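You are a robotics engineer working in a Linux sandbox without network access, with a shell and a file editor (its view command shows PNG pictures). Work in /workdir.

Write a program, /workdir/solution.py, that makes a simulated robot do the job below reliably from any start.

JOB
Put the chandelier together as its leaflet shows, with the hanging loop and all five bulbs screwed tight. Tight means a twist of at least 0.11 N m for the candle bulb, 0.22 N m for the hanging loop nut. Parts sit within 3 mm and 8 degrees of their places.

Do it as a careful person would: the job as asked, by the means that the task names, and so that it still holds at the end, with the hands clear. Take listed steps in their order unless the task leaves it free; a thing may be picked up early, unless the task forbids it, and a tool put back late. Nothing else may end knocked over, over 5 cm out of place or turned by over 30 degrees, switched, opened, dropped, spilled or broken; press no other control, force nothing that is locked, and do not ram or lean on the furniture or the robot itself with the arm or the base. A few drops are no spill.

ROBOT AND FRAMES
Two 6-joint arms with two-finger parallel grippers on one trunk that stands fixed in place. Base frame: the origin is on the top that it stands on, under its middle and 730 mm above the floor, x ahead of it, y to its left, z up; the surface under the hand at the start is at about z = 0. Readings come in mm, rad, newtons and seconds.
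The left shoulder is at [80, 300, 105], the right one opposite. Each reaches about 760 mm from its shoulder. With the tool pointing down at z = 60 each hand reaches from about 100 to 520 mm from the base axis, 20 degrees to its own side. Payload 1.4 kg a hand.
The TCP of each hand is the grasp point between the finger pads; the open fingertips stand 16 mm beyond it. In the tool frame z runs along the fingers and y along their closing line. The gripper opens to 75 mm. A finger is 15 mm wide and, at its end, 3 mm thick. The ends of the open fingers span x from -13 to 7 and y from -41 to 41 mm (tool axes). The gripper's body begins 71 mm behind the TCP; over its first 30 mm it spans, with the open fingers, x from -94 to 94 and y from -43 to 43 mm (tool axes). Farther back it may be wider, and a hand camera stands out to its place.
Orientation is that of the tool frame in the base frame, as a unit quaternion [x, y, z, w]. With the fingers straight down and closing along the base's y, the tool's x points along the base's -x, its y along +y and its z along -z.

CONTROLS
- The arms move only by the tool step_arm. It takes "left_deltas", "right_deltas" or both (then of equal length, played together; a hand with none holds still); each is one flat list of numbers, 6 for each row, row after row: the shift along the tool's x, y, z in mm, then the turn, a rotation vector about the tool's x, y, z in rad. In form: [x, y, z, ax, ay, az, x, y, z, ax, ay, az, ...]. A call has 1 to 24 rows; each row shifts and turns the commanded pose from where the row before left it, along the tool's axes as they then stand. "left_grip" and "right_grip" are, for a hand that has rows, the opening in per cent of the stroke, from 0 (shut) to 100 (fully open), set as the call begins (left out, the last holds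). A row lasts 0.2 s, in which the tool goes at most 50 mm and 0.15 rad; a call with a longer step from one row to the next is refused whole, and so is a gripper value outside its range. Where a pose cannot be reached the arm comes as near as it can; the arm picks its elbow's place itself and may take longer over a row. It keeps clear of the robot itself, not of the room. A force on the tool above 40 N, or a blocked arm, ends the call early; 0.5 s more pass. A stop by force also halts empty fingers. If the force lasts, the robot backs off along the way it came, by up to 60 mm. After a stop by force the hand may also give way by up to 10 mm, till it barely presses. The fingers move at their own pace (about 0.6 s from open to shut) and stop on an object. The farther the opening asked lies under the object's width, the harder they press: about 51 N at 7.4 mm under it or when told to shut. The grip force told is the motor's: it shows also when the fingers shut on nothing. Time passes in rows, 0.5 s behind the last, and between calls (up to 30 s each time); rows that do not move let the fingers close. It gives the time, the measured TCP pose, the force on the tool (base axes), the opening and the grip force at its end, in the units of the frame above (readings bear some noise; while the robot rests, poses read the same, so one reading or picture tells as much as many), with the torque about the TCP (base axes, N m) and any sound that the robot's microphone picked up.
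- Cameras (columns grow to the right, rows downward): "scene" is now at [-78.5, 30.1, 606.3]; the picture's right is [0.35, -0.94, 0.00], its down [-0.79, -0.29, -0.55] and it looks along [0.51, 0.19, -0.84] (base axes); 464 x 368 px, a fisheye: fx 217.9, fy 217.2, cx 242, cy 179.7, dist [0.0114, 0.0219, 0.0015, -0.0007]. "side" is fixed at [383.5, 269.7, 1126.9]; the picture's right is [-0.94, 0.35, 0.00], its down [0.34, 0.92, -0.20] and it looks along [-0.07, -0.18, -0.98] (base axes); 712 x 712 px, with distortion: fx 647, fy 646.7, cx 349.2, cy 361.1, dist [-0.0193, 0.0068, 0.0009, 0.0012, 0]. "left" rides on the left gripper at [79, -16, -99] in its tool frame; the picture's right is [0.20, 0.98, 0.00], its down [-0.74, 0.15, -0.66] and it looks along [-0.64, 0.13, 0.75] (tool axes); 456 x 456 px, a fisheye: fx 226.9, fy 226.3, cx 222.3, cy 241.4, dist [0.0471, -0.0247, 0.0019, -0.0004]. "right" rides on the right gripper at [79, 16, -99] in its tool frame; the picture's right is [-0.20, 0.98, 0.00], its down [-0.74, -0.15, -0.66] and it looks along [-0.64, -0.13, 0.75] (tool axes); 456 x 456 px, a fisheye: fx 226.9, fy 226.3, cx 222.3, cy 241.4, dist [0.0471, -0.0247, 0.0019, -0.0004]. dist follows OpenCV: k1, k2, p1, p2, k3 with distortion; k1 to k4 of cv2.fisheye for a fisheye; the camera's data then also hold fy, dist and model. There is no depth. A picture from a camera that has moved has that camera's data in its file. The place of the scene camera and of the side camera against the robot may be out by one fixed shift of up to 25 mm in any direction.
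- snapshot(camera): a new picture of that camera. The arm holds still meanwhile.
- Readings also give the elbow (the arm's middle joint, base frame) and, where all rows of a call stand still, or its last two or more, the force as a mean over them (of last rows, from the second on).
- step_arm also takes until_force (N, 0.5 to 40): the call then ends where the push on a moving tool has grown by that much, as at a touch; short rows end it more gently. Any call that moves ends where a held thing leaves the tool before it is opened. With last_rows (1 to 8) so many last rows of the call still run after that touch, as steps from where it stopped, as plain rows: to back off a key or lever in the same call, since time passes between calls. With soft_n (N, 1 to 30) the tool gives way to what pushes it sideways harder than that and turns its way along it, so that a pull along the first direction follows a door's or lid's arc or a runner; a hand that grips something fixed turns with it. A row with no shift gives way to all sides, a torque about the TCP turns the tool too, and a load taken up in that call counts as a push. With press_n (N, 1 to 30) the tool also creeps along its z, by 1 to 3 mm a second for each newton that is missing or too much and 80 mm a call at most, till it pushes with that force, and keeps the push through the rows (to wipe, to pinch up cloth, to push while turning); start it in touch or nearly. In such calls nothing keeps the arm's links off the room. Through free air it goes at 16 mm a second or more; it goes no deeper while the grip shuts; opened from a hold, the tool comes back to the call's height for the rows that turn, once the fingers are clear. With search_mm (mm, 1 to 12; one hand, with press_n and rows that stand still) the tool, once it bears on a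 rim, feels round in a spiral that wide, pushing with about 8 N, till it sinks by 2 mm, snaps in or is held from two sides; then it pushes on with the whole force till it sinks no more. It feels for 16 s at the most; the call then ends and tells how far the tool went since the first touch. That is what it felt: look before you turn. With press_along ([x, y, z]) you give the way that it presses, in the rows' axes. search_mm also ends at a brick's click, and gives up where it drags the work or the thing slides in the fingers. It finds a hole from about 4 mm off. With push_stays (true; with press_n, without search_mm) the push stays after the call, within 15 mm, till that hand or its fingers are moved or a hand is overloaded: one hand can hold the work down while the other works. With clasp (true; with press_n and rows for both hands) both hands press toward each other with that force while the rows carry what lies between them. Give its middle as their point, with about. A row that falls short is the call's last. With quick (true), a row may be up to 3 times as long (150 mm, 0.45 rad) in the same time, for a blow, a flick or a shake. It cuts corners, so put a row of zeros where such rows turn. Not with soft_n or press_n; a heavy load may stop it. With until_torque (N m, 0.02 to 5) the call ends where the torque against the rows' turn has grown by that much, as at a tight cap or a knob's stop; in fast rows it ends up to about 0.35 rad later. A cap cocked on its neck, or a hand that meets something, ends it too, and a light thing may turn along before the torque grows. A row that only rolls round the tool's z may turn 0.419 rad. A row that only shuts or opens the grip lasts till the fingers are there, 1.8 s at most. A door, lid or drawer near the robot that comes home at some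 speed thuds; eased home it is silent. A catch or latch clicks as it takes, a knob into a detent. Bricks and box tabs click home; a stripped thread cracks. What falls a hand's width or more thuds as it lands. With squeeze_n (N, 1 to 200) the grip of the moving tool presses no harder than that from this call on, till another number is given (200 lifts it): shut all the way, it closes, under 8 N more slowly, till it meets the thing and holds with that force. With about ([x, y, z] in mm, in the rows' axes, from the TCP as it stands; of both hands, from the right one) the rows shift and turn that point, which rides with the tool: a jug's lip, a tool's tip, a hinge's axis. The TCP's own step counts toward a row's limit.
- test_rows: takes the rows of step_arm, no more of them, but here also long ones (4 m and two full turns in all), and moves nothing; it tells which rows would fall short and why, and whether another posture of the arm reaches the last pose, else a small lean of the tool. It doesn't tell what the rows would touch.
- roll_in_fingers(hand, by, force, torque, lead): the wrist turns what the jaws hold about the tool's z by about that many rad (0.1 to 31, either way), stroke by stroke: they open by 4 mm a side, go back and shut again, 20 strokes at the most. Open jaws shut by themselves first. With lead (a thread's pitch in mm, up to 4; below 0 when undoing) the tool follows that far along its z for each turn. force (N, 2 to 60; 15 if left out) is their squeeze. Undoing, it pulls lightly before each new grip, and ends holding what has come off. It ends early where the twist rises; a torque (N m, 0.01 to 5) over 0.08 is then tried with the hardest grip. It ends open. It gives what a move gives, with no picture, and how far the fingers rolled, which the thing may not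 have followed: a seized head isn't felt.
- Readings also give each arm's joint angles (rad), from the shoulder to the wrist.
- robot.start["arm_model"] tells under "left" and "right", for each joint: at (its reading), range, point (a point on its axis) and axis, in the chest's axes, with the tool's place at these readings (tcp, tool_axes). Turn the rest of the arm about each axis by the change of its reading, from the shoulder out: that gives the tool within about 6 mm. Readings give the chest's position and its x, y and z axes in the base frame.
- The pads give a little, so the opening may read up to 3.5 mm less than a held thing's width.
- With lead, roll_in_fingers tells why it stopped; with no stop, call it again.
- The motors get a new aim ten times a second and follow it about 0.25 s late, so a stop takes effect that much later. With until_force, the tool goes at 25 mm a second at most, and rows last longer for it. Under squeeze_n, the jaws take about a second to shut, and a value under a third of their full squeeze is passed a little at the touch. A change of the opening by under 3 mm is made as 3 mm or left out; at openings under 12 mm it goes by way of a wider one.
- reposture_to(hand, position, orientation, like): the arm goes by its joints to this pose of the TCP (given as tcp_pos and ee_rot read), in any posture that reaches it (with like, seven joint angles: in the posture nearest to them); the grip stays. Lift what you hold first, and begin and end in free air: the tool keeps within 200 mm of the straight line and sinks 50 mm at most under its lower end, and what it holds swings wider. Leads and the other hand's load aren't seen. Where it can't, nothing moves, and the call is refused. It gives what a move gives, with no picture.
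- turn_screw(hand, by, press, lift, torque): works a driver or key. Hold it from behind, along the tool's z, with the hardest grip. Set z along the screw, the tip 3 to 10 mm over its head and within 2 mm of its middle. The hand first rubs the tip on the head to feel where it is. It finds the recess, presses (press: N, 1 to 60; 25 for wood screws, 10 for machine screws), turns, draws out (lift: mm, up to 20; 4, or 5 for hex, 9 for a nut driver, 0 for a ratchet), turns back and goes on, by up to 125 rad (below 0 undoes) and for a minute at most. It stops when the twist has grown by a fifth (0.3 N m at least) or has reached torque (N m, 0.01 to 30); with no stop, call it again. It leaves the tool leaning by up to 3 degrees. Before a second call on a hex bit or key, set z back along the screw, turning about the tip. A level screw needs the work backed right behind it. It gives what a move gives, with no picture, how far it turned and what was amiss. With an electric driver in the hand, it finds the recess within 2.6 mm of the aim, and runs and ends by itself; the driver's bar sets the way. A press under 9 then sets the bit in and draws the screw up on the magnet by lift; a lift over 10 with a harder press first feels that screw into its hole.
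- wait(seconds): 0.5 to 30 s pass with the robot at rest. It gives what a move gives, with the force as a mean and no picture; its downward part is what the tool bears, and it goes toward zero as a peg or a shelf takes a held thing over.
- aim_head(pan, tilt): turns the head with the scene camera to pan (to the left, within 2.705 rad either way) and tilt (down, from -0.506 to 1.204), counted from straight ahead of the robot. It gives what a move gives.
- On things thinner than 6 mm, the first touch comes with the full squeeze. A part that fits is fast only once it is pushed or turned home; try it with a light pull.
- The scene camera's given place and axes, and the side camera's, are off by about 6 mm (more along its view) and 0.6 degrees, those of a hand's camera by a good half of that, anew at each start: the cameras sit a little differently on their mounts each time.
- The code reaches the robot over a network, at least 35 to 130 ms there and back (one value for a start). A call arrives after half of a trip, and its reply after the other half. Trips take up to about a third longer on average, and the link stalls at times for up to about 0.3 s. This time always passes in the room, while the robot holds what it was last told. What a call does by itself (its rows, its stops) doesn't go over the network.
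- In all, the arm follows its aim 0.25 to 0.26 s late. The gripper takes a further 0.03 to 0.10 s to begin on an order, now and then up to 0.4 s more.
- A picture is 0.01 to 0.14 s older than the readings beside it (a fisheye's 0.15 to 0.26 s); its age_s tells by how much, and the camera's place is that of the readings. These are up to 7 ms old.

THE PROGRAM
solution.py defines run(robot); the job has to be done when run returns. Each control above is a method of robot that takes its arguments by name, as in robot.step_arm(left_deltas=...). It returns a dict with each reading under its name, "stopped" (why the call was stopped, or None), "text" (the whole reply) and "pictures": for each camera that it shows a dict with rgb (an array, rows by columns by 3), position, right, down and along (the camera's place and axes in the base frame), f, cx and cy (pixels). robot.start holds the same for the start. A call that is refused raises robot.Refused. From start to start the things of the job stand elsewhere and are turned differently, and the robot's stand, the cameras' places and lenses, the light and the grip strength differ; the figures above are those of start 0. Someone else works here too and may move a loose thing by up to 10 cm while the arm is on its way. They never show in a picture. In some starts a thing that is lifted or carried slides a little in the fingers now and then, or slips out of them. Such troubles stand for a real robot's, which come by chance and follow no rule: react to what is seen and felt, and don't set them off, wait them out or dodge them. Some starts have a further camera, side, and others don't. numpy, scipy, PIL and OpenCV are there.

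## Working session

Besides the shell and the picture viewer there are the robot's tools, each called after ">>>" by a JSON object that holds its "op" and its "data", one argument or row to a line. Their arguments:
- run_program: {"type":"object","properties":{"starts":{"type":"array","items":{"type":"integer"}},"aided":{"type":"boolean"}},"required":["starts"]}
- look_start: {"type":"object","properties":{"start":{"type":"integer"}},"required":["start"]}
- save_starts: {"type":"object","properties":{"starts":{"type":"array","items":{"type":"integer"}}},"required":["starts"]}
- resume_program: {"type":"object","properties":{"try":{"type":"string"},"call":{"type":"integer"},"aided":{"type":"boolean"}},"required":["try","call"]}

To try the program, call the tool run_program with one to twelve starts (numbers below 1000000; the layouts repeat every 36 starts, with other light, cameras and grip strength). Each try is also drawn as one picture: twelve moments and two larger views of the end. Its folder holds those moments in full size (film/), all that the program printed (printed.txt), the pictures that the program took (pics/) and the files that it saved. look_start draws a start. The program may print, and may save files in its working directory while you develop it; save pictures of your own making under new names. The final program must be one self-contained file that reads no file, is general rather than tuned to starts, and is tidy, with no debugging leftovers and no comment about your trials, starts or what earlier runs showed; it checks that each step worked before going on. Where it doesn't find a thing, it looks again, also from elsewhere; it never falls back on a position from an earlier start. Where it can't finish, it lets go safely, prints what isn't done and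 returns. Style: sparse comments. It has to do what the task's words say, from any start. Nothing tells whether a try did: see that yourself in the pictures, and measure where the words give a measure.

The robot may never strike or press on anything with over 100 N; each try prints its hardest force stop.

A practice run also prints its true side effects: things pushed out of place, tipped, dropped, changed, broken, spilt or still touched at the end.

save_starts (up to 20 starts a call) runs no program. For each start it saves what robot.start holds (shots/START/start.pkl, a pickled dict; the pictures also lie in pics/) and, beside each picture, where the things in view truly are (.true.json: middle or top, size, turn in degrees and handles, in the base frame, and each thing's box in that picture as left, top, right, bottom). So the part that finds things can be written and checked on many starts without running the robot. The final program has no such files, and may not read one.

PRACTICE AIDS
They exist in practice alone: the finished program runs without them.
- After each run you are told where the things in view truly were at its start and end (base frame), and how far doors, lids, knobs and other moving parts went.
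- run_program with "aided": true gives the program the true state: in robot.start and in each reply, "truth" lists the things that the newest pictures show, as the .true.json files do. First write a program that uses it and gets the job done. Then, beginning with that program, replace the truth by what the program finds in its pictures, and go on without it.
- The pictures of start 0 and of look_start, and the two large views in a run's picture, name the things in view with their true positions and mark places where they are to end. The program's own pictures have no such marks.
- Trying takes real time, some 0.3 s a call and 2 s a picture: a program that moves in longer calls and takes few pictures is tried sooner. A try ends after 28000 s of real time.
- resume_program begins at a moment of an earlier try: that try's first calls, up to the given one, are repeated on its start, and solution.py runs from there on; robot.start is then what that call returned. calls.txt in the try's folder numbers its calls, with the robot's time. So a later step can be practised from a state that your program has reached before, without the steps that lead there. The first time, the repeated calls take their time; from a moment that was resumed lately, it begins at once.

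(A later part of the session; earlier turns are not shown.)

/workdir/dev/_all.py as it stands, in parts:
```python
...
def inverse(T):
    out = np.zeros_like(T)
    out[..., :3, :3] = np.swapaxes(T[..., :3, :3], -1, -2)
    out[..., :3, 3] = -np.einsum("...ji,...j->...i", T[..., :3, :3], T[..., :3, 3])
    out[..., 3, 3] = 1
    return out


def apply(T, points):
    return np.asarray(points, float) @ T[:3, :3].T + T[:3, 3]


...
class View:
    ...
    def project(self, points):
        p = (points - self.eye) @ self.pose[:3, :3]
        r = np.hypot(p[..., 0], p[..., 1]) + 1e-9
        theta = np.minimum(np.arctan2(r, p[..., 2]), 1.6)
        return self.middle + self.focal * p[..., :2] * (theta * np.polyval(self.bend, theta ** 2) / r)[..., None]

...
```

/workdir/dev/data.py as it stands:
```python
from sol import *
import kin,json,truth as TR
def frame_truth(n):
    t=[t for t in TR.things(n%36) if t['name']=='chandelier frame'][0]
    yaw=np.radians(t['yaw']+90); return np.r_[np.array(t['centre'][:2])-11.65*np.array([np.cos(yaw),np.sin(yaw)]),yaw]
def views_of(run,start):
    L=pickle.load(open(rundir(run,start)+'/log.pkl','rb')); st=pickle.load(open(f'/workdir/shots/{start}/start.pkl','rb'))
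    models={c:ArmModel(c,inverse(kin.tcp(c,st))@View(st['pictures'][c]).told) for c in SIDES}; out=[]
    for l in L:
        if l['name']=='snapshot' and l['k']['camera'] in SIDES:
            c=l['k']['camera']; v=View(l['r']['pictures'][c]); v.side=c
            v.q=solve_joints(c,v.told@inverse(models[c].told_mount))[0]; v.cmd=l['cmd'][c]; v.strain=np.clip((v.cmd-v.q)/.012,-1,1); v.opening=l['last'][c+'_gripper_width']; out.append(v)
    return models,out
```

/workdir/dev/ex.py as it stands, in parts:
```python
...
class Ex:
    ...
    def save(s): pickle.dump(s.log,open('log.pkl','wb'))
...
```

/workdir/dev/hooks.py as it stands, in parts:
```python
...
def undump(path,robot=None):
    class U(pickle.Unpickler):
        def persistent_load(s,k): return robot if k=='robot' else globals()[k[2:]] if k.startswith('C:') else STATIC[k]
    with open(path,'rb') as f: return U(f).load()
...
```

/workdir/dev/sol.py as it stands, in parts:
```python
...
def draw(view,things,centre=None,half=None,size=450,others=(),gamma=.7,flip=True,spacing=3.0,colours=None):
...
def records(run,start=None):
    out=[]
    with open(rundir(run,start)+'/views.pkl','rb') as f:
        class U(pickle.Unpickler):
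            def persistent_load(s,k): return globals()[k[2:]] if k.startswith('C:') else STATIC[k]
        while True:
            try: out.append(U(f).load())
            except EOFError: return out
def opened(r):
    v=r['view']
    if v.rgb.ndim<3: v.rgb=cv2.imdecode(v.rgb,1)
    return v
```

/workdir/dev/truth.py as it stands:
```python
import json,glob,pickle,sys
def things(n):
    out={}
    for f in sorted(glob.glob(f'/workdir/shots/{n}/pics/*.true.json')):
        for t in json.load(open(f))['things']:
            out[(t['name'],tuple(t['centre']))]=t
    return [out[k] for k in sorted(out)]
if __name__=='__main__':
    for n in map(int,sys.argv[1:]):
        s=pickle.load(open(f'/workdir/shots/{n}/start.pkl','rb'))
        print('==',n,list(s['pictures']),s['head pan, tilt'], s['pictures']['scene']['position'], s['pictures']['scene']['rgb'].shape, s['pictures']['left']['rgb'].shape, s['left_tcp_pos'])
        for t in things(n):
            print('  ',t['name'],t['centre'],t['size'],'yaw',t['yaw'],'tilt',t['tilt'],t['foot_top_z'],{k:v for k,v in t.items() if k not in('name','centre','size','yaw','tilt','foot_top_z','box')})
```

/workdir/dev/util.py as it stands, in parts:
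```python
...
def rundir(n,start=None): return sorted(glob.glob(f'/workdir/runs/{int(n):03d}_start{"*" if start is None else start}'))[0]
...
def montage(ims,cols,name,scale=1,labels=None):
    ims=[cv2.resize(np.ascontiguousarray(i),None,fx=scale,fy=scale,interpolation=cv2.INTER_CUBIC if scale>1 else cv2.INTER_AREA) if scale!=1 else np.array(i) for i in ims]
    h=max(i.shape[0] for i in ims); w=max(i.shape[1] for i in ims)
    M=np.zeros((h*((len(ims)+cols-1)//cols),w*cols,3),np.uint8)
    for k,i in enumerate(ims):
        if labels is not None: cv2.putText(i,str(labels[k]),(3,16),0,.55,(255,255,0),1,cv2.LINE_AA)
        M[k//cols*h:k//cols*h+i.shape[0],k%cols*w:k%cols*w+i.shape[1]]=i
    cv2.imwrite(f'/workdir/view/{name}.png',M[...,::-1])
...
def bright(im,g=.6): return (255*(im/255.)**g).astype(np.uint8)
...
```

```bash
cd /workdir && awk '$1>=229 && $1<=250' runs/020_start8/moves.txt | cut -c1-100,200-270; grep -A3 -E "^(239|241|246) " runs/020_start8/texts.txt | cut -c1-400; grep -v "TEXT stop" runs/020_start8/printed.txt | cut -c1-150 | sed -n 151,200p | grep -v "grasp error"; cd dev; python3 - <<'E'
from rep import *
R=[r for r in records(20,8) if 228<=r['n']<=246]; ims=[];lab=[]
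for r in R:
    v=opened(r); p=r['part']; th=[r['frame']]+[p]*bool(p)+[t for t in r['loose'] if t.kind=='cup']
    ims.append(draw(v,th,size=400,spacing=5)); lab.append('%d %s'%(r['n'],v.side))
montage(ims,min(4,len(ims)),'a',labels=lab)
E
```

```text
 229 l v12 F| q -0.94  0.39 -0.37 -0.38  0.02  0.11 | go     0    -3     4     0     0     0 | miss  15 | mm [ 0.  -0.9  0.2] [4.1, -6.3, 3.8]
 230 l v10 c| q -0.94  0.41 -0.46 -0.31  0.02  0.11 | go     1    20   -89    70    -0    -0 | miss  15 | mm [0.9 0.5 1.3] [-6.5, 7.5, -6.3]
 231 l v30 F| q  0.37 -0.08  0.71 -1.00 -0.00 -0.02 | go  1316  -496  1187  -693   -22  -120 | miss  15 | mm [  6.1 -16.8   1.4] [0.4, -7.3, 6.9]
 233 l v 8 c| q  0.38 -0.05  0.78 -1.10 -0.03 -0.09 | go    40    33    63  -107    32   -56 | miss  12 | mm [ 0.6 -6.5  4.3] [-1.8, -3.1, 10.6]
 235 l v20 F| q  0.44 -0.08  0.62 -0.90 -0.10 -0.12 | go    74   -20  -137   163   -26   -69 | miss  12 | mm [-12.4 -21.7 -20.5] [3.2, -2.9, -19.5]
 238 l v20 F| q  0.43 -0.10  0.54 -0.71 -0.17 -0.12 | go    -2   -46  -132   178     0     2 | miss  14 | mm [-11.8  -7.8 -33.3] [6.4, 5.4, -33.6]
 239 l v40 F| q  0.26 -0.48  0.09 -0.33  0.01 -0.00 | go  -178  -440  -530   438   192    93 | miss  14 | mm [  20.    19.5 -235.8] [0.1, 0.8, -2.9]
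 240 r v40 F| q -0.26 -0.48  0.08 -0.32 -0.01 -0.00 | go  -351  -773   249    28  -502 -1079 | miss  16 | mm [ 8.   0.5 -6.3] [2.5, -1.0, 5.3]
 241 l v40 F| q  0.26 -0.48  0.09 -0.33  0.01 -0.00 | go  -178  -452  -524   424   193    89 | miss  14 | mm [  17.1   18.7 -234.5] [0.6, 0.3, -2.6]
 242 r v42 F| q  0.79  0.17 -0.02 -0.54 -0.37 -0.72 | go  1046   634  -132  -182  -367  -697 | miss  14 | mm [-9.3  9.2 -1.5] [-0.3, -1.5, 3.6]
 244 r v42 F| q  0.81  0.41 -0.36 -0.22 -0.51 -1.22 | go     4   243  -333   303  -153  -499 | miss  14 | mm [-0.7  2.4 -1.1] [-4.9, -8.5, -5.5]
 246 l v42 F| q  0.35 -0.22  0.25 -0.15 -0.01 -0.12 | go   -74  -200  -355   574   146   -46 | miss  14 | mm [  25.2   -8.6 -111.8] [1.9, -0.3, 3.2]
 247 l v40 F| q  0.26 -0.48  0.09 -0.33  0.01 -0.00 | go  -142  -463  -448   191   174    95 | miss  14 | mm [-0.6 -1.4 -2.5] [0.2, 1.7, -4.6]
 248 r v40 F| q -0.26 -0.48  0.08 -0.32 -0.00 -0.00 | go -1080  -906   462  -101   496  1205 | miss  15 | mm [ 1.4 -4.5 -3.6] [1.9, 0.4, 6.2]
 249 r v42 F| q  0.89  0.66 -0.42 -0.76  0.00 -0.03 | go  1205  1127  -505  -442   -48   -56 | miss  13 | mm [-2.8  4.4  6.5] [-0.1, 0.6, 2.9]
239 step_arm {} clock: 272.9
left_tcp_pos: [310.6, 381.9, 48.0]
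left_ee_rot: [-0.144, 0.977, -0.068, 0.144]
left_ft_force: [0.1, 0.8, -2.9]
--
241 step_arm {} clock: 278.1
left_tcp_pos: [307.9, 380.4, 48.4]
left_ee_rot: [-0.151, 0.978, -0.06, 0.129]
left_ft_force: [0.6, 0.3, -2.6]
--
246 step_arm {'left_grip': 100.0} clock: 286.7
left_tcp_pos: [281.7, 363.1, 64.1]
left_ee_rot: [-0.132, 0.986, -0.083, 0.061]
left_ft_force: [1.9, -0.3, 3.2]
[374 437s] take 14 [-0.33  0.22  0.22 -0.01  0.01  0.01]
[376 439s] take 0 [ 0.1  -0.08 -0.28 -0.01  0.   -0.  ]
[381 443s] width 33.00 35.00
[383 445s] in hand [0.34 0.05 0.59 0.01 0.01 0.  ]
[383 445s] put on 0.43 release 8.00
[386 457s] watch 170.00
[388 457s] enter [  3.43   0.97 -13.07] [ 16.9  -17.44] [ 395.49 -111.66    1.23]
[391 459s] enter [ 1.5  -0.22 -7.11] [ 1.44 -3.67] [ 395.52 -111.72    1.23]
[393 461s] retry part (0.24 72) (0.63 75)
[394 461s] retry part (0.29 114) (0.39 116)
[394 461s] enter [-1.07 -1.81 -3.67] [-87.13  27.07] [ 395.54 -111.71    1.23]
[397 464s] enter [ 0.2  -0.34 -1.81] [ -8.6  -15.52] [ 395.55 -111.74    1.23]
[400 466s] enter [0.13 0.48 1.83] [ 44.81 -26.77] [ 395.47 -111.26    1.23]
[403 467s] enter [-0.41  0.14 -5.11] [10.87  3.86] [ 395.53 -111.35    1.23]
[406 469s] enter [-0.77  0.14 -5.32] [12.39  4.09] [ 395.57 -111.38    1.23]
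[409 470s] enter [ 0.12  0.42 -3.15] [13.3  -3.62] [ 395.59 -111.37    1.23]
[412 472s] enter [0.07 0.7  2.54] [0.98 3.95] [ 395.53 -111.68    1.23]
[415 480s] stroke True 86/87 height 7.78 dragged -0.03 True [0.07 0.79] [ 395.28 -110.35    1.23] [-0.11, 0.17, 0.13] 33.00
[415 480s] regrip right [ 90.  50. 355.]
[420 487s] retry part (0.20 127) (0.34 124)
[423 491s] width 33.70
[425 496s] retry part (0.22 113) (0.24 108)
[425 496s] stroke True 91/92 height 6.62 dragged -0.00 False [1.02 1.45] [ 395.69 -111.01    1.23] [-0.35, 0.25, 0.14] 33.30
[425 496s] regrip left [130.  55. 315.]
[433 511s] retry part (0.22 128) (0.27 133)
[435 513s] retry part (0.14 121) (0.19 127)
[437 514s] retry part (0.17 126) (0.22 125)
[438 517s] width 33.40
[440 522s] stroke True 127/128 height 6.13 dragged 0.06 True [0.36 1.26] [ 397.22 -110.02    1.22] [0.17, 0.26, 0.09] 33.40
[440 522s] regrip left [135.  55. 320.]
[444 530s] retry part (0.20 122) (0.19 117)
[446 532s] retry part (0.18 124) (0.23 128)
[447 534s] width 32.50
[449 536s] retry part (0.17 101) (0.24 95)
[449 536s] stroke True 14/14 height 6.04 dragged -0.00 False [0.36 1.26] [ 397.22 -110.02    1.22] [-0.14, -0.06, 0.09] 32.50
[449 536s] regrip left [135.  55. 320.]
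[452 540s] retry part (0.22 124) (0.30 123)
[454 542s] retry part (0.23 123) (0.27 123)
[456 543s] retry part (0.19 125) (0.24 122)
```

View /workdir/view/a.png

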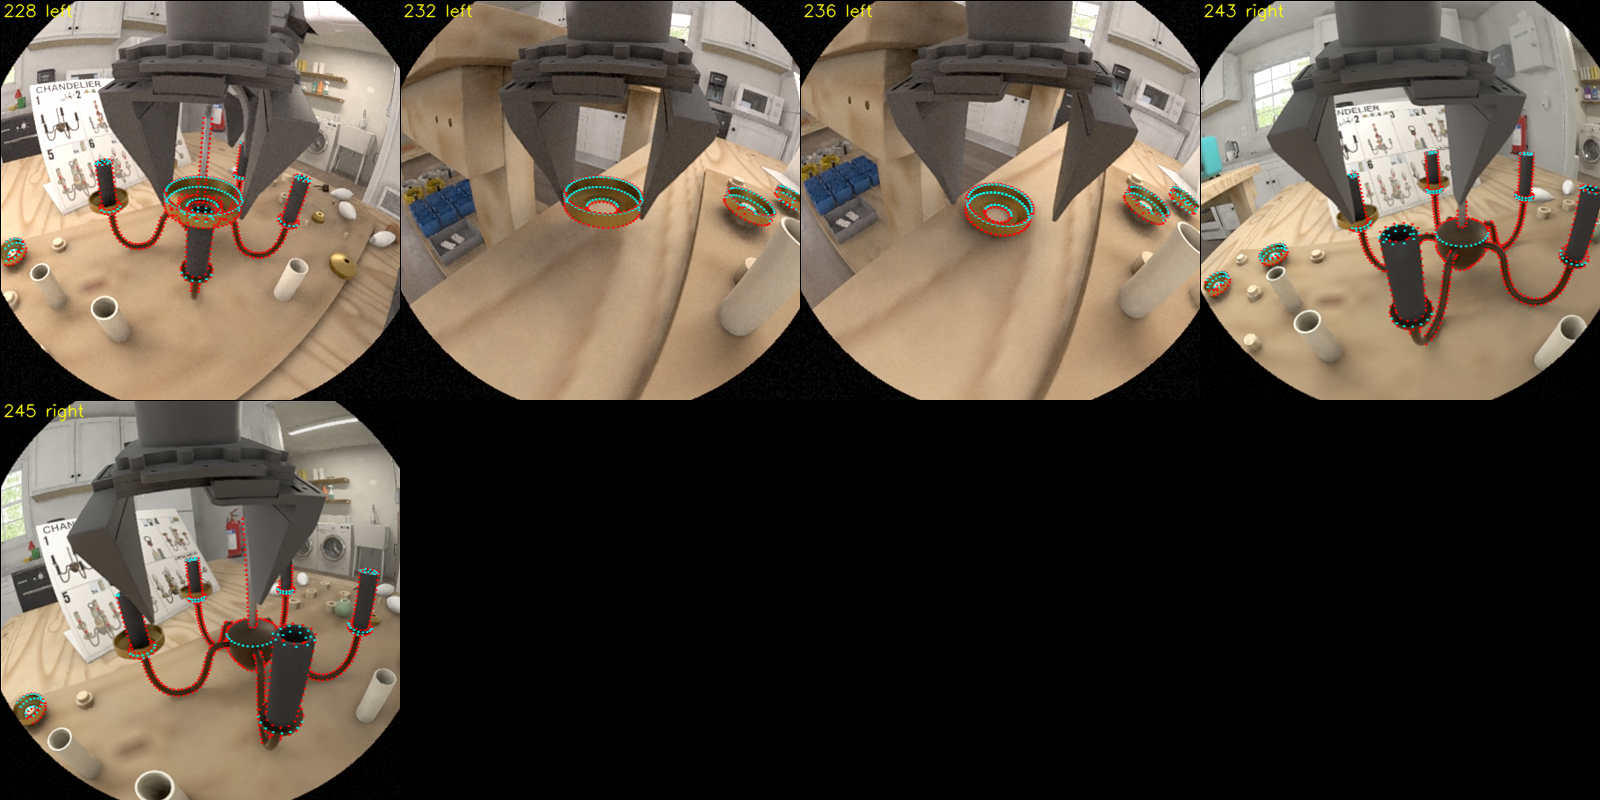

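```bash
cd /workdir && ls runs/020_start8/film shots/8/pics; cd dev; python3 - <<'E'
from rep import *
from PIL import Image
fs=sorted(glob.glob('/workdir/runs/020_start8/film/*'))
ims=[np.array(Image.open(f).convert('RGB')) for f in (fs[4],'/workdir/shots/8/pics/000_scene.png','/workdir/shots/8/pics/000_left.png')]
print([i.shape for i in ims])
ims=[cv2.resize(i,(int(i.shape[1]*520/i.shape[0]),520)) for i in ims]
Image.fromarray(np.hstack(ims)).save('/workdir/view/a.png')
E
```

```text
runs/020_start8/film:
00_0s.png
01_26s.png
02_53s.png
03_91s.png
04_141s.png
05_178s.png
06_221s.png
07_273s.png
08_341s.png
09_476s.png
10_592s.png
11_699s.png

shots/8/pics:
000_left.json
000_left.png
000_left.true.json
000_right.json
000_right.png
000_right.true.json
000_scene.json
000_scene.png
000_scene.true.json
000_side.json
000_side.png
000_side.true.json
[(400, 640, 3), (368, 464, 3), (456, 456, 3)]
```

View /workdir/view/a.png

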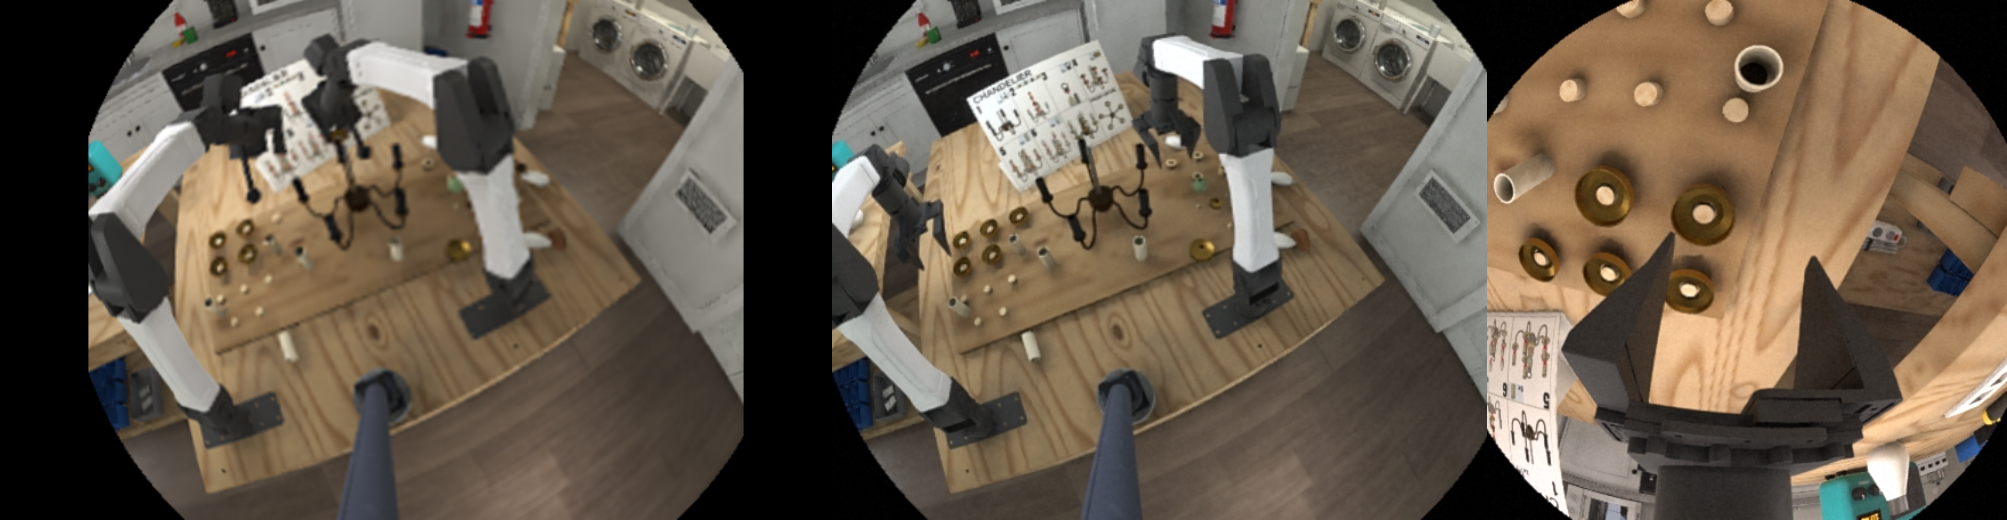

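```bash
cd /workdir/dev; python3 - <<'E'
from rep import *
from PIL import Image
ims=[];lab=[]
for n in range(36):
    f=f'/workdir/shots/{n}/pics/000_scene.png'
    im=np.array(Image.open(f).convert('RGB')); ims.append(cv2.resize(im,(290,230),interpolation=cv2.INTER_AREA)); lab.append('%d y%.0f'%(n,frame_truth(n)[1]))
montage(ims,6,'a',labels=lab)
E
```

```text
(no output)
```

View /workdir/view/a.png

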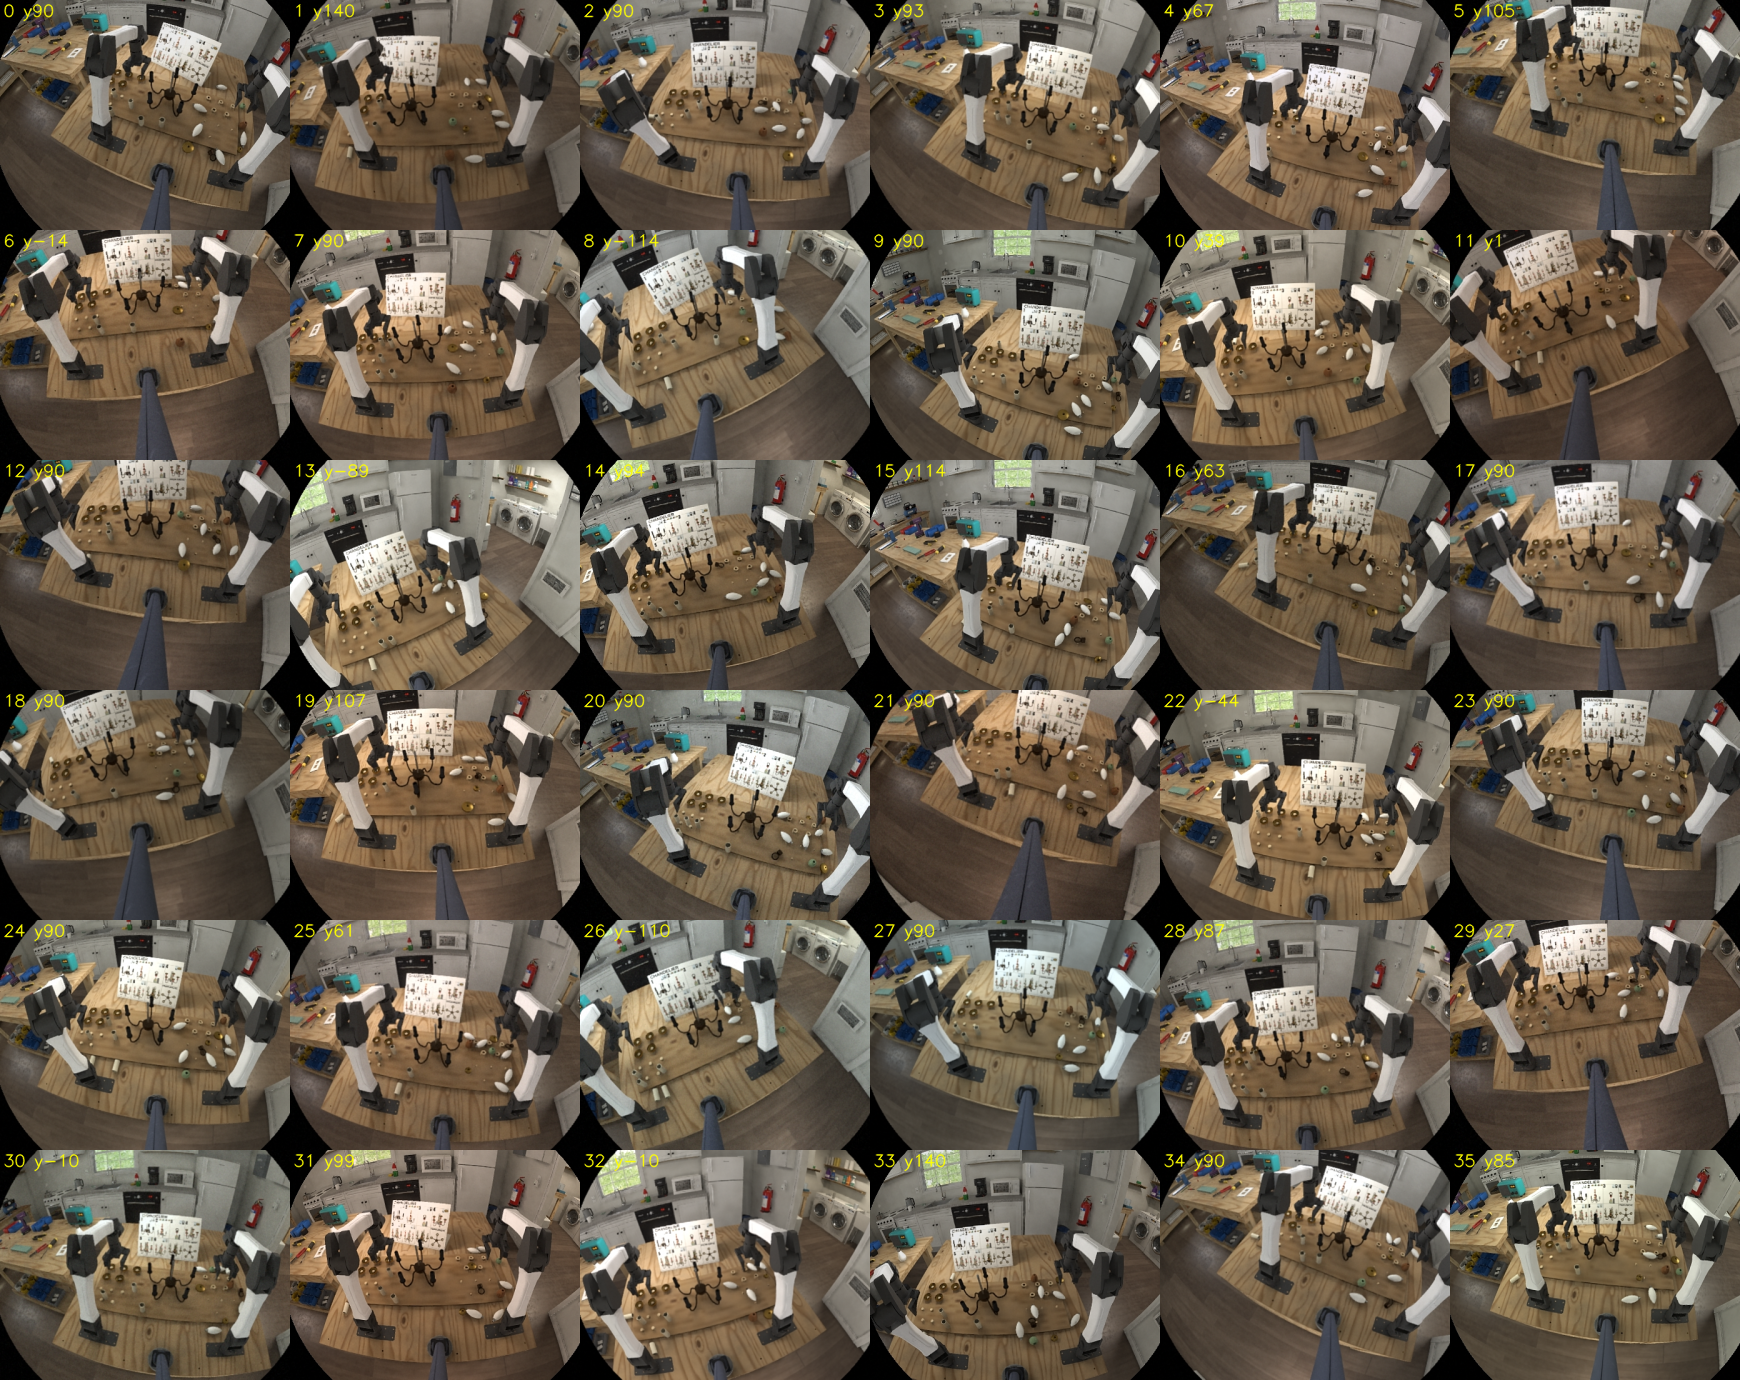

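```bash
cd /workdir/dev; python3 - <<'E'
from rep import *
ims=[];lab=[]
for run,start in ((20,8),(19,13),(20,7)):
    R=records(run,start); R=[r for r in R if 50<=r['n']<=55]; n=R[-1]['n']; R=[r for r in R if r['n']==n]
    b=undump(glob.glob(rundir(run,start)+'/ck_5[345].pkl')[0]); L=[opened(r) for r in R if r['view'].side=='left']
    for k in (1,6,7,8):
        v=L[k]; z=170
        X,Y=np.meshgrid(np.arange(500,-400,-2.),np.arange(950,350,-2.),indexing='ij')
        P=apply(b.board.pose,np.stack([X,Y,0*X+z-12],-1)); px=v.project(P).astype(np.float32)
        im=bright(cv2.remap(v.rgb,px,None,cv2.INTER_LINEAR),.7)
        for y in (500,600,700): im[:,int((950-y)/2)]=(255,0,0)
        for x in (-200,0,200): im[int((500-x)/2)]=(255,0,0)
        ims.append(im); lab.append('%d %d %s'%(start,k,apply(inverse(b.board.pose),v.eye).round()))
montage(ims,6,'a',labels=lab)
E
```

```text
(no output)
```

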